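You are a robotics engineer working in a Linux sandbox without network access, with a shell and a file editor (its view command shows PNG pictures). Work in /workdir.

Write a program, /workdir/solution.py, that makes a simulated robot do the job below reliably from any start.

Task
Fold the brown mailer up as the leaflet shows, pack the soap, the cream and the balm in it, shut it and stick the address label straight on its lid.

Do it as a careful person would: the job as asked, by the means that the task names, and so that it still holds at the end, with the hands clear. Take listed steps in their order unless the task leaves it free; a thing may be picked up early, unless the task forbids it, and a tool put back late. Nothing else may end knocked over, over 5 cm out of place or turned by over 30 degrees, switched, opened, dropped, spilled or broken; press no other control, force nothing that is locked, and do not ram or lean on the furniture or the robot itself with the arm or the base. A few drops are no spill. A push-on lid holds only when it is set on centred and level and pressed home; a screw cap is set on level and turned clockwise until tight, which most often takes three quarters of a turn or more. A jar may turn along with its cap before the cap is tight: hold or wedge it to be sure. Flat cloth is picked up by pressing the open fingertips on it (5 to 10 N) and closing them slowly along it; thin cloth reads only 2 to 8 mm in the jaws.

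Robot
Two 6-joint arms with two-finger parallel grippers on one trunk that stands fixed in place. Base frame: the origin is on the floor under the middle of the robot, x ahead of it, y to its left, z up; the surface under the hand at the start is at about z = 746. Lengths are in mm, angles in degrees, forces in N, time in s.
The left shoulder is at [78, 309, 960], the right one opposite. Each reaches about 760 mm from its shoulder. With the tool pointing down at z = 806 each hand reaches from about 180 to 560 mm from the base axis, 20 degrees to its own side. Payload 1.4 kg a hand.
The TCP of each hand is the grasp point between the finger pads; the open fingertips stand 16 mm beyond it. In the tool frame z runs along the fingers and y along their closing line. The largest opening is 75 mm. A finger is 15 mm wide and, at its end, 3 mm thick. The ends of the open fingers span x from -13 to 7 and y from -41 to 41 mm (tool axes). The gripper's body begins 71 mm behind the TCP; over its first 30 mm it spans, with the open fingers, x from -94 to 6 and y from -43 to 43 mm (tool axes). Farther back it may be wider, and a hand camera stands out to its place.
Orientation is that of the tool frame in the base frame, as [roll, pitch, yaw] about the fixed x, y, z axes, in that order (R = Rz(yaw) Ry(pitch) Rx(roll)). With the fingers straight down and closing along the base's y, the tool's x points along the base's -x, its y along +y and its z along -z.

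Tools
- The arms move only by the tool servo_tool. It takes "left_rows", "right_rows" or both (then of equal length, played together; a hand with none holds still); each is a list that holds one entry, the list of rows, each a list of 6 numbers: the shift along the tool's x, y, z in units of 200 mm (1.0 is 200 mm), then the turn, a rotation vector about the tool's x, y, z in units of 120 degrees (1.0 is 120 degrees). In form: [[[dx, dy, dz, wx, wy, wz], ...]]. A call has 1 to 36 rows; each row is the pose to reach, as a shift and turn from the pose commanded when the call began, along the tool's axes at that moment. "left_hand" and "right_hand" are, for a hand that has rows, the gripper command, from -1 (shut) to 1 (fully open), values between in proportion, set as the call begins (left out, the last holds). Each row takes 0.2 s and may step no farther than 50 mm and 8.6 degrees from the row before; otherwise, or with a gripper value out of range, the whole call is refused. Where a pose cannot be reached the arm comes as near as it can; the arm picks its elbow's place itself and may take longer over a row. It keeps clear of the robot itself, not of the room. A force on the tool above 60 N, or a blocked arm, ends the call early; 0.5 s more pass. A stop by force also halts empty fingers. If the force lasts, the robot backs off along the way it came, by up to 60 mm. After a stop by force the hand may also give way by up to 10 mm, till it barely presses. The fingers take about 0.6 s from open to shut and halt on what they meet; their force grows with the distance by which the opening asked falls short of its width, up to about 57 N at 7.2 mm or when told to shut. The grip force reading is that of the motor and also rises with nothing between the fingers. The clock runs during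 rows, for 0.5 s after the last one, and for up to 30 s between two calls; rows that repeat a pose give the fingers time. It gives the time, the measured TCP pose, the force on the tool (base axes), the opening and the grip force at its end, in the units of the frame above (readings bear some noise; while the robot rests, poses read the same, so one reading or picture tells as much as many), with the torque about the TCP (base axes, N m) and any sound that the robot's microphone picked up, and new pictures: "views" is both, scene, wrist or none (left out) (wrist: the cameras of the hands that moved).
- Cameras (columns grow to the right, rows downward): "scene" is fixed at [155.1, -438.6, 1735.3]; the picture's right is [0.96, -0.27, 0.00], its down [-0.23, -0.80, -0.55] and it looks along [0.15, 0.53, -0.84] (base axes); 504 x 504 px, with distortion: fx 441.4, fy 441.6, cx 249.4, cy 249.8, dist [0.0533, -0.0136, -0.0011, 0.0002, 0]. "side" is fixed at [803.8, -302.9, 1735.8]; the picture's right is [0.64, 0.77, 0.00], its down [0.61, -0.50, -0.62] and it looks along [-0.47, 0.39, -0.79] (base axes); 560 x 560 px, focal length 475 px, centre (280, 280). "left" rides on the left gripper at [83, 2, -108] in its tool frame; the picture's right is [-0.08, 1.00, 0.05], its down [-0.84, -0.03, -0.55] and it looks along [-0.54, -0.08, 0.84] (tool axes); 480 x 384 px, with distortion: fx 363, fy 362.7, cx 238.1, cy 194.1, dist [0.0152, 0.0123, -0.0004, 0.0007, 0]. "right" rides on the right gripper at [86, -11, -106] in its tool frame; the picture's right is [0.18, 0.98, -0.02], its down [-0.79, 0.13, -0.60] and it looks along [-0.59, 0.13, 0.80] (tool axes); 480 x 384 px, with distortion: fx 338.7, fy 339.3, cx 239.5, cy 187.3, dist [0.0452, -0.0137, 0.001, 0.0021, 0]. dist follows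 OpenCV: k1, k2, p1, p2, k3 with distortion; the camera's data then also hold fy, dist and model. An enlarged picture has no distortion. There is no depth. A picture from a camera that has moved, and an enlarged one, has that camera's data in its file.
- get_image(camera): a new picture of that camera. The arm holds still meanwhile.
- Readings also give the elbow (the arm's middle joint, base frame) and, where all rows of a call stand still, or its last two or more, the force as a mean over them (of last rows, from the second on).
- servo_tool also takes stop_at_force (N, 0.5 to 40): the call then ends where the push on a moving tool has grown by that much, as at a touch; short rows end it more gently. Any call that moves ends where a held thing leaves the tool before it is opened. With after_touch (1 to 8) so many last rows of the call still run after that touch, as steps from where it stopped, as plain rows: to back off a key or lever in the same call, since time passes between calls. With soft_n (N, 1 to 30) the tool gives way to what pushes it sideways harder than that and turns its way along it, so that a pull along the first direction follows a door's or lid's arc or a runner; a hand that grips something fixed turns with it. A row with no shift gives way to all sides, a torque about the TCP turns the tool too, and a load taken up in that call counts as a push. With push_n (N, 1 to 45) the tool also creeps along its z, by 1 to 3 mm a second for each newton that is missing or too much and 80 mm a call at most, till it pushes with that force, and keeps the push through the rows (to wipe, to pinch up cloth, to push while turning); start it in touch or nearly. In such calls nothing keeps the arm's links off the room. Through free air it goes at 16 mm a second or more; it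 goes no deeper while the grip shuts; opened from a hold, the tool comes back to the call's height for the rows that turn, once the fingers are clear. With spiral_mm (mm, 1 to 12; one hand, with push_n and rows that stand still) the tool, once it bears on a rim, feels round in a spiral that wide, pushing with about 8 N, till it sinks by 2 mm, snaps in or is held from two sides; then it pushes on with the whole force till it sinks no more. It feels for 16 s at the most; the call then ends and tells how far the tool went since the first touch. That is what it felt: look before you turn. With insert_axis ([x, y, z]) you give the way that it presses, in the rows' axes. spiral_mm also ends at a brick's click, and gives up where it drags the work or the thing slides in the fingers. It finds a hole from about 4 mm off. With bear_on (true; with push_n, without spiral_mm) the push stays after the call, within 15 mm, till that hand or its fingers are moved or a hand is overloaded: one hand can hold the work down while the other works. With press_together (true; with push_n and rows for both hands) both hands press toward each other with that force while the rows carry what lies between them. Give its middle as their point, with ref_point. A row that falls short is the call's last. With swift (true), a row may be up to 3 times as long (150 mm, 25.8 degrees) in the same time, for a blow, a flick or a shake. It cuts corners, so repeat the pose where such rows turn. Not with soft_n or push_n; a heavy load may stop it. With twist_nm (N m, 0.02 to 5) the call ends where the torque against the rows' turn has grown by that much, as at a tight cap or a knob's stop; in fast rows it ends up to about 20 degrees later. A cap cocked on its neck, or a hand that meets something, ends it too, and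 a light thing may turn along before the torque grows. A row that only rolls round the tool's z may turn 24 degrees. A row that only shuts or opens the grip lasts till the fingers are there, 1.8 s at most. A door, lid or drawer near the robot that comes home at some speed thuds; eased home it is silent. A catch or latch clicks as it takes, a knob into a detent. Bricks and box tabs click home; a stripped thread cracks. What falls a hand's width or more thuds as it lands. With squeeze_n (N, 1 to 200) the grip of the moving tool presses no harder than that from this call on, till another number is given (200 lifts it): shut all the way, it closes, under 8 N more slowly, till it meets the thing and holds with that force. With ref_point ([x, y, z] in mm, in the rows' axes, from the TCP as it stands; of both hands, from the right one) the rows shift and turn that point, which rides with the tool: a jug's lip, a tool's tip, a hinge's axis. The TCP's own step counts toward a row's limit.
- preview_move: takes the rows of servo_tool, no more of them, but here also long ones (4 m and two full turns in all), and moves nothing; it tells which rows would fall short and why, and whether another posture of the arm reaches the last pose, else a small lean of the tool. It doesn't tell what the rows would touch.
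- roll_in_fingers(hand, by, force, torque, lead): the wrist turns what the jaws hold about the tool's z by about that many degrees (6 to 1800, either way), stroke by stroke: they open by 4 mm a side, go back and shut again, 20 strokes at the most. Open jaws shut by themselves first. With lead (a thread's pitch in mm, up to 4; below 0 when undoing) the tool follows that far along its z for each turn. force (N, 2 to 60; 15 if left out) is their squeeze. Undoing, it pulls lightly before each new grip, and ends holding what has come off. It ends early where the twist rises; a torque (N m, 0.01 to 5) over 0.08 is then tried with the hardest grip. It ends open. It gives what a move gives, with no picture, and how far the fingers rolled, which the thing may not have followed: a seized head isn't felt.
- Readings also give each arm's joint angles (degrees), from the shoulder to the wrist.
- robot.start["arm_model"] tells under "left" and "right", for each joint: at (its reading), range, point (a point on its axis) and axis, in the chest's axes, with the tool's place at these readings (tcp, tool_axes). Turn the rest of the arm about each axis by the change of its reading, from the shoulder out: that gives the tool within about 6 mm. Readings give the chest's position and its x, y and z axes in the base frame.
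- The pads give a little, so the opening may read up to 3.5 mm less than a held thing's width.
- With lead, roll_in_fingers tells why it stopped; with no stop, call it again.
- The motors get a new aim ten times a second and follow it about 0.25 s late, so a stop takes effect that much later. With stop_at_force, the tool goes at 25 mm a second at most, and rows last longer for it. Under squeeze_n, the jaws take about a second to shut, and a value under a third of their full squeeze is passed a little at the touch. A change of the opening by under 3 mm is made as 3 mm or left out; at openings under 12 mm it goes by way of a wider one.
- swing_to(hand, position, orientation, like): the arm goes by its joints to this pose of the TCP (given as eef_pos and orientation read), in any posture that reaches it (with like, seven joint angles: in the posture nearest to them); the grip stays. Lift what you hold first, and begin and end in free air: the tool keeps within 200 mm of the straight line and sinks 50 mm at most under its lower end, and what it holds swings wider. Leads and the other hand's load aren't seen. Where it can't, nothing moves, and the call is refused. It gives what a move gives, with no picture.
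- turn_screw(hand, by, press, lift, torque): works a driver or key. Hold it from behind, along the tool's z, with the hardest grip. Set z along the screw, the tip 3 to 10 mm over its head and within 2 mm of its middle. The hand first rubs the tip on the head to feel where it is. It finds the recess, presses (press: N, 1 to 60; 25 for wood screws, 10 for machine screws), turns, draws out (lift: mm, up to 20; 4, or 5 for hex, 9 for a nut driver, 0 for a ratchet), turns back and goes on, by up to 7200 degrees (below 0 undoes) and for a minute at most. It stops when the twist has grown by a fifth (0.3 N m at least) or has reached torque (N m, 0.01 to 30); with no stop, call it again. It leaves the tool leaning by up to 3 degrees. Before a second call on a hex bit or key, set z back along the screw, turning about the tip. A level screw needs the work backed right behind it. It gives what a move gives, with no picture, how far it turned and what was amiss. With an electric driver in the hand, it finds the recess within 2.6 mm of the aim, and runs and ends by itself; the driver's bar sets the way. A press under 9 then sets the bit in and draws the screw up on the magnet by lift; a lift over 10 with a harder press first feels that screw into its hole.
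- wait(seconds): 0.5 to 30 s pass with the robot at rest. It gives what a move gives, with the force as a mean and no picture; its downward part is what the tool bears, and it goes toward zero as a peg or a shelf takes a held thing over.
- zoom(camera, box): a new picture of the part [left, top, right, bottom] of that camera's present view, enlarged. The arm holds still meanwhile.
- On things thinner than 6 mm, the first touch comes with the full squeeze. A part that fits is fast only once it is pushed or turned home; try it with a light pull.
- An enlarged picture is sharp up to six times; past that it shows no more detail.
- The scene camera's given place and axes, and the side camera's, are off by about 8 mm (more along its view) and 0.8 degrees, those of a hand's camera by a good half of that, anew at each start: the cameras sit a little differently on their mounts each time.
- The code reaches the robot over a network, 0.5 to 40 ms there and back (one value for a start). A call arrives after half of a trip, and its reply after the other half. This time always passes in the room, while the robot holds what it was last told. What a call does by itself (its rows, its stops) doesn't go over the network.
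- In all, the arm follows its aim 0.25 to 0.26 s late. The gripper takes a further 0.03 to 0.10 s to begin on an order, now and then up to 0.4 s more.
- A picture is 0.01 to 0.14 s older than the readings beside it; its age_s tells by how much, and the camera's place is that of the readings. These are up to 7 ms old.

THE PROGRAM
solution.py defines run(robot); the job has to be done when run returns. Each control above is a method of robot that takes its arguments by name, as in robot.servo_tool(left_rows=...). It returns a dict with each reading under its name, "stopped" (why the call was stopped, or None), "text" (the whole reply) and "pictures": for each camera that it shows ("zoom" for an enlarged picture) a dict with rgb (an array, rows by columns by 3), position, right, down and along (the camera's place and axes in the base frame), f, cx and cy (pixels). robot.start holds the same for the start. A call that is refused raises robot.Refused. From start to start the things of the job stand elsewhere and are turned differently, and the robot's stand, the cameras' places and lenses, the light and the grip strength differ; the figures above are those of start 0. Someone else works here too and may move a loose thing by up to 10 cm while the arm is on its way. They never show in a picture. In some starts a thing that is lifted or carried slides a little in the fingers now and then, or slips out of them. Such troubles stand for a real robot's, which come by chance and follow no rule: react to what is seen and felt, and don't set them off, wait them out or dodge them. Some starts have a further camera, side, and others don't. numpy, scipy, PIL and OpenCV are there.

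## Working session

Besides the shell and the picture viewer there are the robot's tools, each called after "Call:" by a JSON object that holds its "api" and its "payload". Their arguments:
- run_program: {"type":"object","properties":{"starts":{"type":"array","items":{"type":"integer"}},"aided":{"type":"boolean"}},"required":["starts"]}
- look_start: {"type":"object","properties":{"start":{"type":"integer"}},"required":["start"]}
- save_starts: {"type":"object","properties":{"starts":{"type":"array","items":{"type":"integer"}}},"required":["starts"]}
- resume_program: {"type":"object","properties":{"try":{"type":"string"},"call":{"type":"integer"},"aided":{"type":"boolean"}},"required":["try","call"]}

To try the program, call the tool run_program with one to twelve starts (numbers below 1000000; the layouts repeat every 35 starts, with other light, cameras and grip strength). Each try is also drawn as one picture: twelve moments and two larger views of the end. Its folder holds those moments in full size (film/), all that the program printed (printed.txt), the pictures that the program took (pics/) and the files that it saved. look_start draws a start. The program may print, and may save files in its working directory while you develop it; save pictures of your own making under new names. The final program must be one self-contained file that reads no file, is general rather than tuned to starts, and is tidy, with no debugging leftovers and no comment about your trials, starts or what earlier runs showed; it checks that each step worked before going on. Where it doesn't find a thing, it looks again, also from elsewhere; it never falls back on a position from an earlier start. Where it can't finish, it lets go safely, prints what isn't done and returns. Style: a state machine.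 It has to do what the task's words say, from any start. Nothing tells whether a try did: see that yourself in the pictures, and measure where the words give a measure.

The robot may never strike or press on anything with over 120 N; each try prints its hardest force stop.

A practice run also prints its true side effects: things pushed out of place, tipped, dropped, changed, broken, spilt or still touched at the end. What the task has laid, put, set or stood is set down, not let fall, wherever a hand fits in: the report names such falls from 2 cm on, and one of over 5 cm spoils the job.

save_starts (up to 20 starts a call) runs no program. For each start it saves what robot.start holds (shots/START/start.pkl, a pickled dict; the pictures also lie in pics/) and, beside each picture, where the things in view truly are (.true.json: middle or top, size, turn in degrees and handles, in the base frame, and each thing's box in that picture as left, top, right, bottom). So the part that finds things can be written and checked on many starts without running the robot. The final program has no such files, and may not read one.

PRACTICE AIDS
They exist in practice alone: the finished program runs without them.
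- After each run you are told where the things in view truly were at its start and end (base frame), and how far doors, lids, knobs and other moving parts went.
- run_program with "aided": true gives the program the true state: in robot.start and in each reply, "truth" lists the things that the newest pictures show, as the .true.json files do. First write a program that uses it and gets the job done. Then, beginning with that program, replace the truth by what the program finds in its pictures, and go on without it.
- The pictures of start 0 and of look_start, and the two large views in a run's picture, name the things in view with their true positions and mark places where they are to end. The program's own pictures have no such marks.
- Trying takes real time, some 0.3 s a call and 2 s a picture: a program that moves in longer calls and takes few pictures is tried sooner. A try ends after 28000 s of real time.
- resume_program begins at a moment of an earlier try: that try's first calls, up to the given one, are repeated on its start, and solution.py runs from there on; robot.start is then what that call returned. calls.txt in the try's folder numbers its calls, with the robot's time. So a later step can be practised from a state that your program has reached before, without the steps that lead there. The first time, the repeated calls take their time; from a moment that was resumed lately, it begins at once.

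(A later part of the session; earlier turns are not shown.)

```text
truly, at the end (base frame, mm): brown mailer middle [406.0, 9.0, 747.0], turned -91.0 degrees; soap middle [401.0, 8.0, 777.0], turned 89.0 degrees; brown mailer inside top [410.0, 9.0, 748.0], turned -91.0 degrees; cream middle [420.0, 7.0, 758.0], turned 89.0 degrees; balm middle [384.0, 7.0, 758.0], turned 89.0 degrees; address label middle [406.0, 9.0, 810.0], turned -91.0 degrees; teal t-shirt middle [353.0, -516.0, 782.0], its own corners (two of the hem, then the upper outer ends) [[357.0, -595.0, 747.0], [341.0, -522.0, 747.0], [442.0, -460.0, 747.0], [274.0, -575.0, 747.0]], the middle of its top edge [360.0, -431.0, 750.0], 19% lying open; order board middle [351.0, 542.0, 749.0], turned -92.0 degrees; label feeder middle [370.0, -275.0, 783.0], turned -88.0 degrees; left drawer of the table middle [328.0, 381.0, 651.0], slid to 40.7 (shut 0.0, open 310.0); washcloth middle [559.0, -463.0, 767.0], its own corners [[551.0, -512.0, 748.0], [616.0, -420.0, 748.0], [523.0, -445.0, 785.0], [470.0, -539.0, 748.0]], 28% lying open; brown mailer left wall top middle [408.0, 104.0, 811.0], turned to 78.0 degrees (shut 90.0, open 0.0); brown mailer left front ear middle [376.0, 104.0, 777.0], turned to 89.5 degrees (shut 90.0, open 0.0); brown mailer left outer wall middle [408.0, 107.0, 779.0], turned to 89.7 degrees (shut 90.0, open 0.0); brown mailer left inner wall middle [408.0, 100.0, 780.0], turned to 101.2 degrees (shut 90.0, open 0.0); brown mailer left lid wing middle [409.0, 94.0, 784.0], turned to 93.8 degrees (shut 90.0, open 0.0)
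truly, parts that move: brown mailer left inner wall turns from 90 (shut) to 0 (open) degrees: 0 at the start, 0 to 112.4 on the way, 101.2 at the end; brown mailer left wall top turns from 90 (shut) to 0 (open) degrees: 0 at the start, 0 to 87.3 on the way, 78 at the end; brown mailer left front ear turns from 90 (shut) to 0 (open) degrees: -0 at the start, -29.7 to 162.8 on the way, 89.5 at the end; brown mailer left outer wall turns from 90 (shut) to 0 (open) degrees: -0 at the start, -0 to 90.8 on the way, 89.7 at the end; brown mailer left back ear turns from 90 (shut) to 0 (open) degrees: 0 at the start, -36.5 to 158.2 on the way, 89.5 at the end; brown mailer right inner wall turns from 90 (shut) to 0 (open) degrees: 0 at the start, 0 to 110.3 on the way, 99.7 at the end; left drawer of the table slides from 0 (shut) to 310 (open) mm: 40.7 at the start, 40.7 to 40.7 on the way, 40.7 at the end; brown mailer right front ear turns from 90 (shut) to 0 (open) degrees: -0 at the start, -29.7 to 165.7 on the way, 89.5 at the end
pick soap: the soap has been moved
stick: a move of the left hand ended early
Not done: the carton of the balm has been dented

start 211: the program ran to its end; ended at 1148 s after 593 calls; force stops 0; side effects: none; picture: runs/093_start211/film.png
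truly, at the start (base frame, mm): brown mailer middle [385.0, 10.0, 761.0], turned -110.0 degrees; soap middle [546.0, 473.0, 775.0], turned 94.0 degrees; brown mailer inside top [389.0, 9.0, 763.0], turned -110.0 degrees; cream middle [470.0, 420.0, 776.0], turned 135.0 degrees; balm middle [429.0, 330.0, 774.0], turned -53.0 degrees; address label middle [335.0, -360.0, 835.0], turned -123.0 degrees; label feeder middle [356.0, -374.0, 797.0], turned -123.0 degrees; brown mailer left front ear middle [344.0, 152.0, 761.0], turned to -0.0 degrees (shut 90.0, open 0.0); teal t-shirt middle [269.0, -564.0, 797.0], its own corners (two of the hem, then the upper outer ends) [[259.0, -642.0, 761.0], [257.0, -568.0, 761.0], [368.0, -526.0, 761.0], [181.0, -607.0, 761.0]], the middle of its top edge [292.0, -482.0, 765.0], 19% lying open; brown mailer left inner wall middle [452.0, 198.0, 761.0], turned to 0.0 degrees (shut 90.0, open 0.0); brown mailer left wall top middle [441.0, 166.0, 761.0], turned to 0.0 degrees (shut 90.0, open 0.0); brown mailer left outer wall middle [429.0, 133.0, 761.0], turned to -0.0 degrees (shut 90.0, open 0.0); brown mailer front wall middle [303.0, 40.0, 761.0], turned to 0.0 degrees (shut 90.0, open 0.0); washcloth middle [481.0, -550.0, 781.0], its own corners [[465.0, -596.0, 763.0], [546.0, -518.0, 763.0], [449.0, -526.0, 799.0], [380.0, -608.0, 763.0]], 28% lying open; brown mailer right inner wall middle [318.0, -177.0, 761.0], turned to 0.0 degrees (shut 90.0, open 0.0); order board middle [483.0, 401.0, 763.0], turned -32.0 degrees
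truly, at the end (base frame, mm): brown mailer middle [341.0, 23.0, 761.0], turned -102.0 degrees; soap middle [337.0, 24.0, 790.0], turned -103.0 degrees; brown mailer inside top [345.0, 22.0, 763.0], turned -102.0 degrees; cream middle [359.0, 20.0, 772.0], turned 76.0 degrees; balm middle [322.0, 26.0, 771.0], turned -104.0 degrees; address label middle [342.0, 21.0, 825.0], turned -102.0 degrees; teal t-shirt middle [269.0, -564.0, 797.0], its own corners (two of the hem, then the upper outer ends) [[259.0, -642.0, 761.0], [257.0, -568.0, 761.0], [368.0, -526.0, 761.0], [181.0, -607.0, 761.0]], the middle of its top edge [292.0, -482.0, 765.0], 19% lying open; label feeder middle [356.0, -374.0, 797.0], turned -123.0 degrees; order board middle [483.0, 401.0, 763.0], turned -32.0 degrees; washcloth middle [481.0, -550.0, 781.0], its own corners [[465.0, -596.0, 763.0], [546.0, -518.0, 763.0], [449.0, -526.0, 799.0], [380.0, -608.0, 763.0]], 28% lying open; brown mailer left wall top middle [362.0, 116.0, 825.0], turned to 81.8 degrees (shut 90.0, open 0.0); brown mailer left front ear middle [331.0, 123.0, 792.0], turned to 89.5 degrees (shut 90.0, open 0.0); left drawer of the table middle [408.0, 322.0, 665.0], slid to 42.9 (shut 0.0, open 310.0); brown mailer left outer wall middle [362.0, 119.0, 793.0], turned to 89.6 degrees (shut 90.0, open 0.0); brown mailer left inner wall middle [361.0, 112.0, 794.0], turned to 97.5 degrees (shut 90.0, open 0.0); brown mailer left lid wing middle [360.0, 105.0, 799.0], turned to 96.3 degrees (shut 90.0, open 0.0)
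truly, parts that move: brown mailer left front ear turns from 90 (shut) to 0 (open) degrees: -0 at the start, -29.2 to 164.4 on the way, 89.5 at the end; brown mailer left inner wall turns from 90 (shut) to 0 (open) degrees: 0 at the start, -0.4 to 111.1 on the way, 97.5 at the end; brown mailer left wall top turns from 90 (shut) to 0 (open) degrees: 0 at the start, -0.5 to 98.9 on the way, 81.8 at the end; brown mailer left outer wall turns from 90 (shut) to 0 (open) degrees: -0 at the start, -0 to 90.6 on the way, 89.6 at the end; brown mailer front wall turns from 90 (shut) to 0 (open) degrees: 0 at the start, 0 to 148.9 on the way, 89.2 at the end; brown mailer right inner wall turns from 90 (shut) to 0 (open) degrees: 0 at the start, 0 to 109.4 on the way, 96 at the end; brown mailer right wall top turns from 90 (shut) to 0 (open) degrees: 0 at the start, 0 to 98.8 on the way, 83.3 at the end; left drawer of the table slides from 0 (shut) to 310 (open) mm: 42.9 at the start, 42.9 to 42.9 on the way, 42.9 at the end
The mailer is packed, shut and labelled.

start 212: the program ran to its end; ended at 1086 s after 566 calls; force stops 0; side effects: none; picture: runs/093_start212/film.png
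truly, at the start (base frame, mm): brown mailer middle [380.0, -148.0, 744.0], turned -97.0 degrees; soap middle [348.0, 273.0, 757.0], turned -18.0 degrees; brown mailer inside top [384.0, -149.0, 745.0], turned -97.0 degrees; cream middle [348.0, 353.0, 757.0], turned -179.0 degrees; balm middle [349.0, 443.0, 757.0], turned 119.0 degrees; address label middle [342.0, -487.0, 817.0], turned -81.0 degrees; brown mailer front wall middle [293.0, -137.0, 744.0], turned to 0.0 degrees (shut 90.0, open 0.0); brown mailer left front ear middle [310.0, -18.0, 744.0], turned to -0.0 degrees (shut 90.0, open 0.0); brown mailer left outer wall middle [397.0, -19.0, 744.0], turned to -0.0 degrees (shut 90.0, open 0.0); brown mailer left wall top middle [401.0, 15.0, 744.0], turned to 0.0 degrees (shut 90.0, open 0.0); brown mailer right front ear middle [279.0, -256.0, 744.0], turned to -0.0 degrees (shut 90.0, open 0.0); brown mailer back wall middle [468.0, -159.0, 744.0], turned to -0.0 degrees (shut 90.0, open 0.0); brown mailer left back ear middle [481.0, -40.0, 744.0], turned to 0.0 degrees (shut 90.0, open 0.0); brown mailer left inner wall middle [405.0, 49.0, 744.0], turned to 0.0 degrees (shut 90.0, open 0.0); brown mailer right outer wall middle [364.0, -277.0, 744.0], turned to -0.0 degrees (shut 90.0, open 0.0); brown mailer right wall top middle [360.0, -312.0, 744.0], turned to 0.0 degrees (shut 90.0, open 0.0)
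truly, at the end (base frame, mm): brown mailer middle [415.0, 14.0, 744.0], turned -63.0 degrees; brown mailer inside top [418.0, 15.0, 745.0], turned -63.0 degrees; cream middle [430.0, 20.0, 754.0], turned 118.0 degrees; balm middle [393.0, 6.0, 754.0], turned 119.0 degrees; address label middle [416.0, 16.0, 806.0], turned -63.0 degrees; label feeder middle [368.0, -482.0, 780.0], turned -81.0 degrees; order board middle [355.0, 381.0, 745.0], turned 172.0 degrees; teal t-shirt middle [322.0, -681.0, 779.0], its own corners (two of the hem, then the upper outer ends) [[317.0, -761.0, 744.0], [310.0, -687.0, 744.0], [417.0, -636.0, 743.0], [237.0, -731.0, 743.0]], the middle of its top edge [338.0, -598.0, 747.0], 19% lying open; right drawer of the table middle [356.0, -386.0, 647.0], slid to 53.8 (shut 0.0, open 310.0); brown mailer left wall top middle [372.0, 99.0, 807.0], turned to 80.4 degrees (shut 90.0, open 0.0); brown mailer left outer wall middle [370.0, 102.0, 776.0], turned to 89.6 degrees (shut 90.0, open 0.0); brown mailer left back ear middle [399.0, 113.0, 774.0], turned to 89.5 degrees (shut 90.0, open 0.0); brown mailer left inner wall middle [373.0, 95.0, 777.0], turned to 98.9 degrees (shut 90.0, open 0.0); brown mailer left front ear middle [343.0, 84.0, 774.0], turned to 89.5 degrees (shut 90.0, open 0.0); brown mailer left lid wing middle [377.0, 90.0, 781.0], turned to 95.2 degrees (shut 90.0, open 0.0); washcloth middle [532.0, -652.0, 764.0], its own corners [[519.0, -699.0, 745.0], [594.0, -614.0, 745.0], [498.0, -630.0, 782.0], [436.0, -717.0, 745.0]], 28% lying open
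truly, parts that move: brown mailer front wall turns from 90 (shut) to 0 (open) degrees: 0 at the start, -0.1 to 152.5 on the way, 89.5 at the end; brown mailer left front ear turns from 90 (shut) to 0 (open) degrees: -0 at the start, -45.4 to 164.2 on the way, 89.5 at the end; brown mailer left outer wall turns from 90 (shut) to 0 (open) degrees: -0 at the start, -0 to 90.6 on the way, 89.6 at the end; brown mailer left wall top turns from 90 (shut) to 0 (open) degrees: 0 at the start, 0 to 98.7 on the way, 80.4 at the end; brown mailer right front ear turns from 90 (shut) to 0 (open) degrees: -0 at the start, -45.4 to 165.3 on the way, 89.5 at the end; brown mailer back wall turns from 90 (shut) to 0 (open) degrees: -0 at the start, -0.3 to 152.1 on the way, 90.9 at the end; brown mailer left back ear turns from 90 (shut) to 0 (open) degrees: 0 at the start, -45.3 to 159.4 on the way, 89.5 at the end; brown mailer left inner wall turns from 90 (shut) to 0 (open) degrees: 0 at the start, 0 to 109.4 on the way, 98.9 at the end
The mailer is packed, shut and labelled.

start 213: the program ran to its end; ended at 392 s after 228 calls; force stops 0; side effects: order front is still touched; picture: runs/093_start213/film.png
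truly, at the start (base frame, mm): brown mailer middle [370.0, 119.0, 749.0], turned -74.0 degrees; soap middle [392.0, 554.0, 762.0], turned -123.0 degrees; brown mailer inside top [374.0, 120.0, 750.0], turned -74.0 degrees; cream middle [493.0, 547.0, 762.0], turned 41.0 degrees; balm middle [569.0, 532.0, 762.0], turned -106.0 degrees; address label middle [410.0, -227.0, 823.0], turned -120.0 degrees; brown mailer right front ear middle [319.0, -21.0, 749.0], turned to -0.0 degrees (shut 90.0, open 0.0); brown mailer front wall middle [285.0, 95.0, 749.0], turned to 0.0 degrees (shut 90.0, open 0.0); brown mailer right outer wall middle [405.0, -6.0, 749.0], turned to -0.0 degrees (shut 90.0, open 0.0); brown mailer right wall top middle [415.0, -40.0, 749.0], turned to 0.0 degrees (shut 90.0, open 0.0); brown mailer right inner wall middle [424.0, -73.0, 749.0], turned to 0.0 degrees (shut 90.0, open 0.0); brown mailer left front ear middle [254.0, 210.0, 749.0], turned to -0.0 degrees (shut 90.0, open 0.0); brown mailer right back ear middle [486.0, 27.0, 749.0], turned to 0.0 degrees (shut 90.0, open 0.0); brown mailer back wall middle [455.0, 143.0, 749.0], turned to -0.0 degrees (shut 90.0, open 0.0); brown mailer left outer wall middle [334.0, 244.0, 749.0], turned to -0.0 degrees (shut 90.0, open 0.0); label feeder middle [432.0, -240.0, 785.0], turned -120.0 degrees
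truly, at the end (base frame, mm): brown mailer middle [480.0, 277.0, 769.0], turned -60.0 degrees; soap middle [392.0, 554.0, 762.0], turned -123.0 degrees; brown mailer inside top [483.0, 279.0, 772.0], turned -60.0 degrees; cream middle [493.0, 548.0, 762.0], turned 42.0 degrees; balm middle [570.0, 533.0, 762.0], turned -105.0 degrees; address label middle [410.0, -227.0, 823.0], turned -120.0 degrees; brown mailer right front ear middle [467.0, 132.0, 749.0], turned to 0.1 degrees (shut 90.0, open 0.0); brown mailer front wall middle [407.0, 235.0, 749.0], turned to 20.3 degrees (shut 90.0, open 0.0); brown mailer right outer wall middle [545.0, 164.0, 769.0], turned to 0.3 degrees (shut 90.0, open 0.0); brown mailer right wall top middle [562.0, 133.0, 769.0], turned to 0.3 degrees (shut 90.0, open 0.0); brown mailer right inner wall middle [578.0, 104.0, 770.0], turned to 0.2 degrees (shut 90.0, open 0.0); brown mailer left outer wall middle [416.0, 390.0, 769.0], turned to 0.3 degrees (shut 90.0, open 0.0); brown mailer left back ear middle [489.0, 420.0, 805.0], turned to -0.4 degrees (shut 90.0, open 0.0); brown mailer left front ear middle [349.0, 340.0, 749.0], turned to -0.1 degrees (shut 90.0, open 0.0); brown mailer left wall top middle [399.0, 420.0, 770.0], turned to 13.2 degrees (shut 90.0, open 0.0); brown mailer left inner wall middle [380.0, 446.0, 781.0], turned to 6.1 degrees (shut 90.0, open 0.0)
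truly, parts that move: brown mailer right front ear turns from 90 (shut) to 0 (open) degrees: -0 at the start, -1.6 to 0.1 on the way, 0.1 at the end; brown mailer front wall turns from 90 (shut) to 0 (open) degrees: 0 at the start, -0.5 to 61.6 on the way, 20.3 at the end; brown mailer right outer wall turns from 90 (shut) to 0 (open) degrees: -0 at the start, -0 to 3.5 on the way, 0.3 at the end; brown mailer right wall top turns from 90 (shut) to 0 (open) degrees: 0 at the start, 0 to 0.3 on the way, 0.3 at the end; brown mailer right inner wall turns from 90 (shut) to 0 (open) degrees: 0 at the start, 0 to 0.2 on the way, 0.2 at the end; brown mailer left front ear turns from 90 (shut) to 0 (open) degrees: -0 at the start, -2.5 to 0.1 on the way, -0.1 at the end; brown mailer right back ear turns from 90 (shut) to 0 (open) degrees: 0 at the start, -0.1 to 0 on the way, -0.1 at the end; brown mailer back wall turns from 90 (shut) to 0 (open) degrees: -0 at the start, -0.4 to 30.8 on the way, 13.3 at the end
prop: a move of the right hand ended early
prop: the left hand has no room for its move
prop: the left hand has no room for its move

start 214: the program ran to its end; ended at 1028 s after 546 calls; force stops 0; side effects: none; picture: runs/093_start214/film.png
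truly, at the start (base frame, mm): brown mailer middle [452.0, 7.0, 757.0], turned -65.0 degrees; soap middle [457.0, 474.0, 770.0], turned -50.0 degrees; brown mailer inside top [455.0, 9.0, 759.0], turned -65.0 degrees; cream middle [523.0, 418.0, 771.0], turned 68.0 degrees; balm middle [593.0, 383.0, 771.0], turned -37.0 degrees; address label middle [390.0, -364.0, 831.0], turned -80.0 degrees; label feeder middle [415.0, -360.0, 793.0], turned -80.0 degrees; teal t-shirt middle [290.0, -569.0, 793.0], its own corners (two of the hem, then the upper outer ends) [[280.0, -648.0, 757.0], [278.0, -574.0, 757.0], [388.0, -531.0, 757.0], [202.0, -613.0, 757.0]], the middle of its top edge [312.0, -487.0, 761.0], 19% lying open; washcloth middle [502.0, -554.0, 777.0], its own corners [[486.0, -600.0, 759.0], [566.0, -521.0, 759.0], [470.0, -530.0, 795.0], [401.0, -613.0, 758.0]], 28% lying open; right drawer of the table middle [399.0, -283.0, 661.0], slid to 0.0 (shut 0.0, open 310.0); brown mailer right front ear middle [424.0, -138.0, 757.0], turned to -0.0 degrees (shut 90.0, open 0.0); brown mailer right inner wall middle [536.0, -173.0, 757.0], turned to 0.0 degrees (shut 90.0, open 0.0); brown mailer right wall top middle [522.0, -142.0, 757.0], turned to 0.0 degrees (shut 90.0, open 0.0); order board middle [529.0, 434.0, 759.0], turned 61.0 degrees; brown mailer right outer wall middle [507.0, -111.0, 757.0], turned to -0.0 degrees (shut 90.0, open 0.0); brown mailer front wall middle [372.0, -30.0, 757.0], turned to 0.0 degrees (shut 90.0, open 0.0)
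truly, at the end (base frame, mm): brown mailer middle [396.0, 10.0, 757.0], turned -93.0 degrees; soap middle [392.0, 11.0, 786.0], turned -93.0 degrees; brown mailer inside top [400.0, 10.0, 759.0], turned -93.0 degrees; cream middle [414.0, 8.0, 768.0], turned -93.0 degrees; balm middle [376.0, 11.0, 768.0], turned -93.0 degrees; address label middle [403.0, 9.0, 820.0], turned -93.0 degrees; teal t-shirt middle [290.0, -569.0, 793.0], its own corners (two of the hem, then the upper outer ends) [[280.0, -648.0, 757.0], [278.0, -574.0, 757.0], [388.0, -531.0, 757.0], [202.0, -613.0, 757.0]], the middle of its top edge [312.0, -487.0, 761.0], 19% lying open; label feeder middle [415.0, -360.0, 793.0], turned -80.0 degrees; washcloth middle [502.0, -554.0, 777.0], its own corners [[486.0, -600.0, 759.0], [566.0, -521.0, 759.0], [470.0, -530.0, 795.0], [401.0, -613.0, 758.0]], 28% lying open; order board middle [528.0, 434.0, 759.0], turned 61.0 degrees; right drawer of the table middle [399.0, -283.0, 661.0], slid to 0.0 (shut 0.0, open 310.0); brown mailer left wall top middle [401.0, 105.0, 821.0], turned to 81.2 degrees (shut 90.0, open 0.0); brown mailer left front ear middle [370.0, 107.0, 788.0], turned to 89.5 degrees (shut 90.0, open 0.0); brown mailer left outer wall middle [402.0, 109.0, 789.0], turned to 89.6 degrees (shut 90.0, open 0.0); left drawer of the table middle [466.0, 313.0, 661.0], slid to 0.0 (shut 0.0, open 310.0); brown mailer left inner wall middle [401.0, 102.0, 790.0], turned to 98.1 degrees (shut 90.0, open 0.0)
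truly, parts that move: right drawer of the table slides from 0 (shut) to 310 (open) mm: 0 at the start, 0 to 0 on the way, 0 at the end; brown mailer right front ear turns from 90 (shut) to 0 (open) degrees: -0 at the start, -27.8 to 165.3 on the way, 89.5 at the end; brown mailer right inner wall turns from 90 (shut) to 0 (open) degrees: 0 at the start, 0 to 108.4 on the way, 96.7 at the end; brown mailer right wall top turns from 90 (shut) to 0 (open) degrees: 0 at the start, 0 to 98.6 on the way, 82.6 at the end; brown mailer right outer wall turns from 90 (shut) to 0 (open) degrees: -0 at the start, -0.1 to 90.6 on the way, 89.6 at the end; brown mailer front wall turns from 90 (shut) to 0 (open) degrees: 0 at the start, 0 to 148.4 on the way, 89.3 at the end; brown mailer left inner wall turns from 90 (shut) to 0 (open) degrees: 0 at the start, 0 to 102.9 on the way, 98.1 at the end; brown mailer left wall top turns from 90 (shut) to 0 (open) degrees: 0 at the start, 0 to 98.7 on the way, 81.2 at the end
The mailer is packed, shut and labelled.

start 215: the program ran to its end; ended at 1121 s after 568 calls; force stops 0; side effects: none; picture: runs/093_start215/film.png
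truly, at the start (base frame, mm): brown mailer middle [454.0, -28.0, 748.0], turned -118.0 degrees; soap middle [484.0, 465.0, 762.0], turned -137.0 degrees; brown mailer inside top [457.0, -30.0, 749.0], turned -118.0 degrees; cream middle [535.0, 386.0, 762.0], turned 77.0 degrees; balm middle [593.0, 345.0, 762.0], turned -103.0 degrees; address label middle [472.0, -374.0, 822.0], turned -99.0 degrees; brown mailer right front ear middle [321.0, -93.0, 748.0], turned to -0.0 degrees (shut 90.0, open 0.0); brown mailer right outer wall middle [393.0, -143.0, 748.0], turned to -0.0 degrees (shut 90.0, open 0.0); brown mailer right wall top middle [377.0, -174.0, 748.0], turned to 0.0 degrees (shut 90.0, open 0.0); brown mailer right inner wall middle [361.0, -204.0, 748.0], turned to 0.0 degrees (shut 90.0, open 0.0); brown mailer front wall middle [376.0, 13.0, 748.0], turned to 0.0 degrees (shut 90.0, open 0.0); brown mailer right back ear middle [474.0, -175.0, 748.0], turned to 0.0 degrees (shut 90.0, open 0.0); brown mailer back wall middle [532.0, -69.0, 748.0], turned to -0.0 degrees (shut 90.0, open 0.0); brown mailer left front ear middle [433.0, 119.0, 748.0], turned to -0.0 degrees (shut 90.0, open 0.0); brown mailer right lid wing middle [557.0, -207.0, 748.0], turned to 0.0 degrees (shut 90.0, open 0.0); brown mailer left outer wall middle [514.0, 87.0, 748.0], turned to -0.0 degrees (shut 90.0, open 0.0)
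truly, at the end (base frame, mm): brown mailer middle [394.0, 2.0, 748.0], turned -95.0 degrees; brown mailer inside top [398.0, 2.0, 749.0], turned -95.0 degrees; address label middle [395.0, 2.0, 811.0], turned -95.0 degrees; label feeder middle [497.0, -378.0, 784.0], turned -99.0 degrees; teal t-shirt middle [414.0, -637.0, 783.0], its own corners (two of the hem, then the upper outer ends) [[420.0, -716.0, 748.0], [403.0, -644.0, 748.0], [502.0, -580.0, 748.0], [336.0, -698.0, 748.0]], the middle of its top edge [419.0, -553.0, 751.0], 19% lying open; order board middle [549.0, 399.0, 750.0], turned 30.0 degrees; left drawer of the table middle [361.0, 258.0, 652.0], slid to 50.0 (shut 0.0, open 310.0); brown mailer right wall top middle [385.0, -93.0, 811.0], turned to 83.0 degrees (shut 90.0, open 0.0); brown mailer left wall top middle [402.0, 97.0, 812.0], turned to 80.6 degrees (shut 90.0, open 0.0); brown mailer left front ear middle [371.0, 100.0, 778.0], turned to 89.5 degrees (shut 90.0, open 0.0); right drawer of the table middle [464.0, -336.0, 652.0], slid to 0.0 (shut 0.0, open 310.0); brown mailer right front ear middle [353.0, -90.0, 778.0], turned to 89.5 degrees (shut 90.0, open 0.0); brown mailer right outer wall middle [385.0, -96.0, 780.0], turned to 89.6 degrees (shut 90.0, open 0.0); brown mailer left outer wall middle [403.0, 100.0, 780.0], turned to 89.6 degrees (shut 90.0, open 0.0); brown mailer right inner wall middle [385.0, -89.0, 781.0], turned to 96.3 degrees (shut 90.0, open 0.0); brown mailer right lid wing middle [387.0, -83.0, 785.0], turned to 93.9 degrees (shut 90.0, open 0.0)
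truly, parts that move: brown mailer right front ear turns from 90 (shut) to 0 (open) degrees: -0 at the start, -29.6 to 164.5 on the way, 89.5 at the end; brown mailer right outer wall turns from 90 (shut) to 0 (open) degrees: -0 at the start, -0 to 90.5 on the way, 89.6 at the end; brown mailer right wall top turns from 90 (shut) to 0 (open) degrees: 0 at the start, 0 to 98.7 on the way, 83 at the end; brown mailer right inner wall turns from 90 (shut) to 0 (open) degrees: 0 at the start, -0.4 to 105.8 on the way, 96.3 at the end; brown mailer front wall turns from 90 (shut) to 0 (open) degrees: 0 at the start, 0 to 149 on the way, 89.2 at the end; brown mailer right back ear turns from 90 (shut) to 0 (open) degrees: 0 at the start, -35.4 to 158.9 on the way, 89.5 at the end; brown mailer back wall turns from 90 (shut) to 0 (open) degrees: -0 at the start, -0.4 to 150.1 on the way, 91.2 at the end; brown mailer left front ear turns from 90 (shut) to 0 (open) degrees: -0 at the start, -29.6 to 164 on the way, 89.5 at the end
stow soap: the soap has slipped out of the fingers
The mailer is packed, shut and labelled.

start 216: the program ran to its end; ended at 1051 s after 550 calls; force stops 0; side effects: none; picture: runs/093_start216/film.png
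truly, at the start (base frame, mm): brown mailer middle [447.0, 0.0, 745.0], turned -82.0 degrees; soap middle [569.0, 359.0, 758.0], turned 129.0 degrees; brown mailer inside top [451.0, 1.0, 746.0], turned -82.0 degrees; cream middle [650.0, 373.0, 758.0], turned -35.0 degrees; balm middle [702.0, 407.0, 758.0], turned -22.0 degrees; address label middle [471.0, -373.0, 818.0], turned -107.0 degrees; label feeder middle [495.0, -381.0, 781.0], turned -107.0 degrees; teal t-shirt middle [398.0, -611.0, 780.0], its own corners (two of the hem, then the upper outer ends) [[391.0, -690.0, 745.0], [386.0, -616.0, 745.0], [495.0, -570.0, 744.0], [311.0, -657.0, 744.0]], the middle of its top edge [418.0, -528.0, 748.0], 19% lying open; brown mailer right inner wall middle [474.0, -197.0, 745.0], turned to 0.0 degrees (shut 90.0, open 0.0); right drawer of the table middle [459.0, -319.0, 648.0], slid to 40.2 (shut 0.0, open 310.0); brown mailer right front ear middle [377.0, -131.0, 745.0], turned to -0.0 degrees (shut 90.0, open 0.0); brown mailer right wall top middle [469.0, -163.0, 745.0], turned to 0.0 degrees (shut 90.0, open 0.0); brown mailer right outer wall middle [464.0, -129.0, 745.0], turned to -0.0 degrees (shut 90.0, open 0.0); washcloth middle [609.0, -590.0, 765.0], its own corners [[594.0, -637.0, 746.0], [673.0, -555.0, 746.0], [577.0, -567.0, 782.0], [511.0, -652.0, 746.0]], 28% lying open; brown mailer left inner wall middle [419.0, 197.0, 745.0], turned to 0.0 degrees (shut 90.0, open 0.0); brown mailer left wall top middle [424.0, 163.0, 745.0], turned to 0.0 degrees (shut 90.0, open 0.0)
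truly, at the end (base frame, mm): brown mailer middle [390.0, 12.0, 745.0], turned -93.0 degrees; soap middle [386.0, 17.0, 774.0], turned 87.0 degrees; brown mailer inside top [394.0, 12.0, 746.0], turned -93.0 degrees; cream middle [410.0, 16.0, 755.0], turned -94.0 degrees; balm middle [371.0, 15.0, 755.0], turned -94.0 degrees; address label middle [397.0, 13.0, 807.0], turned -93.0 degrees; teal t-shirt middle [398.0, -611.0, 780.0], its own corners (two of the hem, then the upper outer ends) [[391.0, -690.0, 745.0], [386.0, -616.0, 745.0], [495.0, -570.0, 744.0], [311.0, -657.0, 744.0]], the middle of its top edge [418.0, -528.0, 748.0], 19% lying open; label feeder middle [495.0, -381.0, 781.0], turned -108.0 degrees; brown mailer left wall top middle [395.0, 107.0, 808.0], turned to 80.6 degrees (shut 90.0, open 0.0); brown mailer left front ear middle [363.0, 109.0, 775.0], turned to 89.5 degrees (shut 90.0, open 0.0); brown mailer left outer wall middle [395.0, 111.0, 776.0], turned to 89.6 degrees (shut 90.0, open 0.0); brown mailer left inner wall middle [395.0, 103.0, 778.0], turned to 98.7 degrees (shut 90.0, open 0.0); right drawer of the table middle [459.0, -319.0, 648.0], slid to 40.2 (shut 0.0, open 310.0); brown mailer left lid wing middle [395.0, 97.0, 782.0], turned to 96.1 degrees (shut 90.0, open 0.0); brown mailer right wall top middle [386.0, -83.0, 808.0], turned to 80.5 degrees (shut 90.0, open 0.0); brown mailer left back ear middle [426.0, 106.0, 774.0], turned to 89.5 degrees (shut 90.0, open 0.0)
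truly, parts that move: brown mailer right inner wall turns from 90 (shut) to 0 (open) degrees: 0 at the start, -0.4 to 103.1 on the way, 98.8 at the end; right drawer of the table slides from 0 (shut) to 310 (open) mm: 40.2 at the start, 40.2 to 40.2 on the way, 40.2 at the end; brown mailer right front ear turns from 90 (shut) to 0 (open) degrees: -0 at the start, -42 to 158.1 on the way, 89.5 at the end; brown mailer right wall top turns from 90 (shut) to 0 (open) degrees: 0 at the start, -0.3 to 98.4 on the way, 80.5 at the end; brown mailer right outer wall turns from 90 (shut) to 0 (open) degrees: -0 at the start, -0 to 90.5 on the way, 89.6 at the end; brown mailer left inner wall turns from 90 (shut) to 0 (open) degrees: 0 at the start, 0 to 107.5 on the way, 98.7 at the end; brown mailer left wall top turns from 90 (shut) to 0 (open) degrees: 0 at the start, 0 to 98.2 on the way, 80.6 at the end; brown mailer left front ear turns from 90 (shut) to 0 (open) degrees: -0 at the start, -42 to 162.5 on the way, 89.5 at the end
The mailer is packed, shut and labelled.

start 217: the program ran to its end; ended at 1156 s after 624 calls; force stops 0; side effects: none; picture: runs/093_start217/film.png
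truly, at the start (base frame, mm): brown mailer middle [338.0, -87.0, 744.0], turned -82.0 degrees; soap middle [574.0, 407.0, 758.0], turned 59.0 degrees; brown mailer inside top [342.0, -87.0, 745.0], turned -82.0 degrees; cream middle [481.0, 402.0, 757.0], turned 84.0 degrees; balm middle [409.0, 370.0, 758.0], turned 106.0 degrees; address label middle [435.0, -372.0, 817.0], turned -70.0 degrees; brown mailer front wall middle [251.0, -99.0, 744.0], turned to 0.0 degrees (shut 90.0, open 0.0); brown mailer left front ear middle [236.0, 20.0, 744.0], turned to -0.0 degrees (shut 90.0, open 0.0); brown mailer left outer wall middle [321.0, 41.0, 744.0], turned to -0.0 degrees (shut 90.0, open 0.0); brown mailer left inner wall middle [312.0, 110.0, 744.0], turned to 0.0 degrees (shut 90.0, open 0.0); brown mailer right front ear middle [269.0, -218.0, 744.0], turned to -0.0 degrees (shut 90.0, open 0.0); brown mailer back wall middle [426.0, -76.0, 744.0], turned to -0.0 degrees (shut 90.0, open 0.0); brown mailer left wall top middle [316.0, 76.0, 744.0], turned to 0.0 degrees (shut 90.0, open 0.0); brown mailer right outer wall middle [356.0, -216.0, 744.0], turned to -0.0 degrees (shut 90.0, open 0.0); brown mailer left back ear middle [408.0, 43.0, 744.0], turned to 0.0 degrees (shut 90.0, open 0.0); brown mailer right wall top middle [361.0, -251.0, 744.0], turned to 0.0 degrees (shut 90.0, open 0.0)
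truly, at the end (base frame, mm): brown mailer middle [392.0, -19.0, 744.0], turned -69.0 degrees; soap middle [369.0, -27.0, 774.0], turned -71.0 degrees; brown mailer inside top [395.0, -18.0, 745.0], turned -69.0 degrees; cream middle [402.0, -12.0, 754.0], turned -72.0 degrees; balm middle [364.0, -29.0, 755.0], turned 108.0 degrees; address label middle [390.0, -22.0, 807.0], turned -69.0 degrees; label feeder middle [459.0, -363.0, 780.0], turned -70.0 degrees; teal t-shirt middle [387.0, -606.0, 779.0], its own corners (two of the hem, then the upper outer ends) [[393.0, -685.0, 744.0], [376.0, -613.0, 744.0], [476.0, -549.0, 743.0], [309.0, -666.0, 743.0]], the middle of its top edge [393.0, -521.0, 747.0], 19% lying open; order board middle [490.0, 405.0, 745.0], turned -75.0 degrees; brown mailer right front ear middle [396.0, -120.0, 774.0], turned to 89.5 degrees (shut 90.0, open 0.0); brown mailer right wall top middle [426.0, -108.0, 807.0], turned to 80.8 degrees (shut 90.0, open 0.0); brown mailer right outer wall middle [427.0, -111.0, 775.0], turned to 89.6 degrees (shut 90.0, open 0.0); brown mailer right inner wall middle [424.0, -105.0, 777.0], turned to 98.5 degrees (shut 90.0, open 0.0); brown mailer right lid wing middle [423.0, -99.0, 781.0], turned to 94.2 degrees (shut 90.0, open 0.0); brown mailer left wall top middle [358.0, 69.0, 807.0], turned to 81.2 degrees (shut 90.0, open 0.0); washcloth middle [592.0, -550.0, 764.0], its own corners [[585.0, -598.0, 745.0], [649.0, -505.0, 745.0], [556.0, -532.0, 781.0], [505.0, -627.0, 745.0]], 28% lying open
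truly, parts that move: brown mailer front wall turns from 90 (shut) to 0 (open) degrees: 0 at the start, 0 to 149.7 on the way, 89.5 at the end; brown mailer left front ear turns from 90 (shut) to 0 (open) degrees: -0 at the start, -30.7 to 166.8 on the way, 89.6 at the end; brown mailer left outer wall turns from 90 (shut) to 0 (open) degrees: -0 at the start, -0 to 90.6 on the way, 89.6 at the end; brown mailer left inner wall turns from 90 (shut) to 0 (open) degrees: 0 at the start, 0 to 109.3 on the way, 98.1 at the end; brown mailer right front ear turns from 90 (shut) to 0 (open) degrees: -0 at the start, -30.7 to 164 on the way, 89.5 at the end; brown mailer back wall turns from 90 (shut) to 0 (open) degrees: -0 at the start, -0.3 to 150.4 on the way, 90.9 at the end; brown mailer left wall top turns from 90 (shut) to 0 (open) degrees: 0 at the start, 0 to 98.5 on the way, 81.2 at the end; brown mailer right outer wall turns from 90 (shut) to 0 (open) degrees: -0 at the start, -0 to 90.5 on the way, 89.6 at the end
front: the left hand has no room for its move
The mailer is packed, shut and labelled.

start 218: the program ran to its end; ended at 1057 s after 562 calls; force stops 0; side effects: none; picture: runs/093_start218/film.png
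truly, at the start (base frame, mm): brown mailer middle [409.0, -53.0, 744.0], turned -147.0 degrees; soap middle [398.0, 415.0, 758.0], turned -61.0 degrees; brown mailer inside top [411.0, -56.0, 745.0], turned -147.0 degrees; cream middle [438.0, 340.0, 756.0], turned 11.0 degrees; balm middle [492.0, 249.0, 757.0], turned 167.0 degrees; address label middle [341.0, -453.0, 817.0], turned -77.0 degrees; brown mailer right outer wall middle [300.0, -123.0, 744.0], turned to -0.0 degrees (shut 90.0, open 0.0); brown mailer right wall top middle [270.0, -142.0, 744.0], turned to 0.0 degrees (shut 90.0, open 0.0); brown mailer right front ear middle [261.0, -45.0, 744.0], turned to -0.0 degrees (shut 90.0, open 0.0); brown mailer right back ear middle [355.0, -191.0, 744.0], turned to 0.0 degrees (shut 90.0, open 0.0); brown mailer right inner wall middle [242.0, -160.0, 744.0], turned to 0.0 degrees (shut 90.0, open 0.0); brown mailer front wall middle [362.0, 21.0, 744.0], turned to 0.0 degrees (shut 90.0, open 0.0); brown mailer back wall middle [457.0, -127.0, 744.0], turned to -0.0 degrees (shut 90.0, open 0.0); order board middle [455.0, 339.0, 745.0], turned 25.0 degrees; brown mailer right lid wing middle [411.0, -260.0, 744.0], turned to 0.0 degrees (shut 90.0, open 0.0); brown mailer lid middle [503.0, -200.0, 744.0], turned to -0.0 degrees (shut 90.0, open 0.0)
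truly, at the end (base frame, mm): brown mailer middle [429.0, 12.0, 744.0], turned -62.0 degrees; soap middle [413.0, 3.0, 774.0], turned -62.0 degrees; brown mailer inside top [432.0, 13.0, 745.0], turned -62.0 degrees; cream middle [437.0, 18.0, 754.0], turned -62.0 degrees; address label middle [432.0, 12.0, 806.0], turned -61.0 degrees; label feeder middle [367.0, -447.0, 780.0], turned -77.0 degrees; order board middle [455.0, 339.0, 745.0], turned 25.0 degrees; teal t-shirt middle [302.0, -684.0, 779.0], its own corners (two of the hem, then the upper outer ends) [[297.0, -763.0, 744.0], [290.0, -690.0, 744.0], [398.0, -640.0, 743.0], [216.0, -733.0, 743.0]], the middle of its top edge [320.0, -601.0, 747.0], 19% lying open; right drawer of the table middle [395.0, -393.0, 647.0], slid to 0.0 (shut 0.0, open 310.0); brown mailer left wall top middle [384.0, 95.0, 807.0], turned to 81.3 degrees (shut 90.0, open 0.0); brown mailer left outer wall middle [382.0, 98.0, 775.0], turned to 89.6 degrees (shut 90.0, open 0.0); brown mailer left back ear middle [411.0, 110.0, 773.0], turned to 89.5 degrees (shut 90.0, open 0.0); washcloth middle [513.0, -658.0, 764.0], its own corners [[499.0, -705.0, 745.0], [575.0, -621.0, 745.0], [479.0, -635.0, 781.0], [416.0, -722.0, 745.0]], 28% lying open; brown mailer left inner wall middle [386.0, 92.0, 777.0], turned to 98.0 degrees (shut 90.0, open 0.0); brown mailer left front ear middle [356.0, 80.0, 774.0], turned to 89.5 degrees (shut 90.0, open 0.0); brown mailer left lid wing middle [390.0, 87.0, 781.0], turned to 95.8 degrees (shut 90.0, open 0.0)
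truly, parts that move: brown mailer right outer wall turns from 90 (shut) to 0 (open) degrees: -0 at the start, -0 to 90.6 on the way, 89.6 at the end; brown mailer right wall top turns from 90 (shut) to 0 (open) degrees: 0 at the start, 0 to 98.9 on the way, 81.4 at the end; brown mailer right front ear turns from 90 (shut) to 0 (open) degrees: -0 at the start, -30.5 to 164.8 on the way, 89.5 at the end; brown mailer right back ear turns from 90 (shut) to 0 (open) degrees: 0 at the start, -33 to 167.1 on the way, 89.5 at the end; brown mailer right inner wall turns from 90 (shut) to 0 (open) degrees: 0 at the start, -0.3 to 104.6 on the way, 97.8 at the end; brown mailer front wall turns from 90 (shut) to 0 (open) degrees: 0 at the start, 0 to 149.2 on the way, 89.5 at the end; brown mailer back wall turns from 90 (shut) to 0 (open) degrees: -0 at the start, -0.4 to 149.4 on the way, 90.9 at the end; brown mailer right lid wing turns from 90 (shut) to 0 (open) degrees: 0 at the start, -0.3 to 163.2 on the way, 93.2 at the end
The mailer is packed, shut and labelled.

start 219: the program ran to its end; ended at 1080 s after 567 calls; force stops 0; side effects: none; picture: runs/093_start219/film.png
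truly, at the start (base frame, mm): brown mailer middle [346.0, -138.0, 741.0], turned -103.0 degrees; soap middle [507.0, 378.0, 755.0], turned 142.0 degrees; brown mailer inside top [350.0, -138.0, 743.0], turned -103.0 degrees; cream middle [496.0, 276.0, 755.0], turned -72.0 degrees; balm middle [528.0, 192.0, 755.0], turned 170.0 degrees; address label middle [367.0, -465.0, 815.0], turned -87.0 degrees; brown mailer front wall middle [261.0, -118.0, 741.0], turned to 0.0 degrees (shut 90.0, open 0.0); brown mailer right front ear middle [235.0, -235.0, 741.0], turned to -0.0 degrees (shut 90.0, open 0.0); brown mailer right outer wall middle [317.0, -264.0, 741.0], turned to -0.0 degrees (shut 90.0, open 0.0); brown mailer back wall middle [432.0, -157.0, 741.0], turned to -0.0 degrees (shut 90.0, open 0.0); brown mailer left front ear middle [289.0, -1.0, 741.0], turned to -0.0 degrees (shut 90.0, open 0.0); brown mailer left outer wall middle [376.0, -11.0, 741.0], turned to -0.0 degrees (shut 90.0, open 0.0); brown mailer right wall top middle [309.0, -298.0, 741.0], turned to 0.0 degrees (shut 90.0, open 0.0); brown mailer right back ear middle [404.0, -274.0, 741.0], turned to 0.0 degrees (shut 90.0, open 0.0); brown mailer left wall top middle [383.0, 23.0, 741.0], turned to 0.0 degrees (shut 90.0, open 0.0); brown mailer left back ear middle [458.0, -40.0, 741.0], turned to 0.0 degrees (shut 90.0, open 0.0)
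truly, at the end (base frame, mm): brown mailer middle [409.0, 12.0, 741.0], turned -62.0 degrees; soap middle [406.0, 9.0, 771.0], turned 119.0 degrees; cream middle [429.0, 19.0, 752.0], turned -64.0 degrees; balm middle [393.0, 6.0, 752.0], turned 118.0 degrees; address label middle [411.0, 14.0, 804.0], turned -61.0 degrees; label feeder middle [393.0, -463.0, 777.0], turned -87.0 degrees; teal t-shirt middle [278.0, -693.0, 777.0], its own corners (two of the hem, then the upper outer ends) [[268.0, -771.0, 742.0], [265.0, -698.0, 741.0], [376.0, -655.0, 741.0], [189.0, -736.0, 741.0]], the middle of its top edge [301.0, -611.0, 745.0], 19% lying open; order board middle [509.0, 276.0, 743.0], turned 3.0 degrees; brown mailer left wall top middle [364.0, 96.0, 805.0], turned to 79.4 degrees (shut 90.0, open 0.0); brown mailer left outer wall middle [363.0, 99.0, 773.0], turned to 89.7 degrees (shut 90.0, open 0.0); brown mailer left back ear middle [392.0, 111.0, 771.0], turned to 89.5 degrees (shut 90.0, open 0.0); brown mailer left inner wall middle [366.0, 93.0, 775.0], turned to 99.9 degrees (shut 90.0, open 0.0); brown mailer left lid wing middle [370.0, 88.0, 779.0], turned to 92.6 degrees (shut 90.0, open 0.0); washcloth middle [490.0, -679.0, 762.0], its own corners [[473.0, -726.0, 743.0], [555.0, -647.0, 743.0], [458.0, -655.0, 779.0], [389.0, -737.0, 743.0]], 28% lying open; brown mailer right front ear middle [427.0, -87.0, 772.0], turned to 89.5 degrees (shut 90.0, open 0.0); brown mailer right wall top middle [455.0, -72.0, 805.0], turned to 79.7 degrees (shut 90.0, open 0.0)
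truly, parts that move: brown mailer front wall turns from 90 (shut) to 0 (open) degrees: 0 at the start, -0.8 to 149.4 on the way, 89.4 at the end; brown mailer right front ear turns from 90 (shut) to 0 (open) degrees: -0 at the start, -31.6 to 165.2 on the way, 89.5 at the end; brown mailer right outer wall turns from 90 (shut) to 0 (open) degrees: -0 at the start, -0 to 90.5 on the way, 89.7 at the end; brown mailer back wall turns from 90 (shut) to 0 (open) degrees: -0 at the start, -0.3 to 148.5 on the way, 90.9 at the end; brown mailer left front ear turns from 90 (shut) to 0 (open) degrees: -0 at the start, -31.6 to 164.3 on the way, 89.5 at the end; brown mailer left outer wall turns from 90 (shut) to 0 (open) degrees: -0 at the start, -0 to 90.6 on the way, 89.7 at the end; brown mailer right wall top turns from 90 (shut) to 0 (open) degrees: 0 at the start, 0 to 98.9 on the way, 79.7 at the end; brown mailer right back ear turns from 90 (shut) to 0 (open) degrees: 0 at the start, -28.7 to 159 on the way, 89.5 at the end
The mailer is packed, shut and labelled.
```

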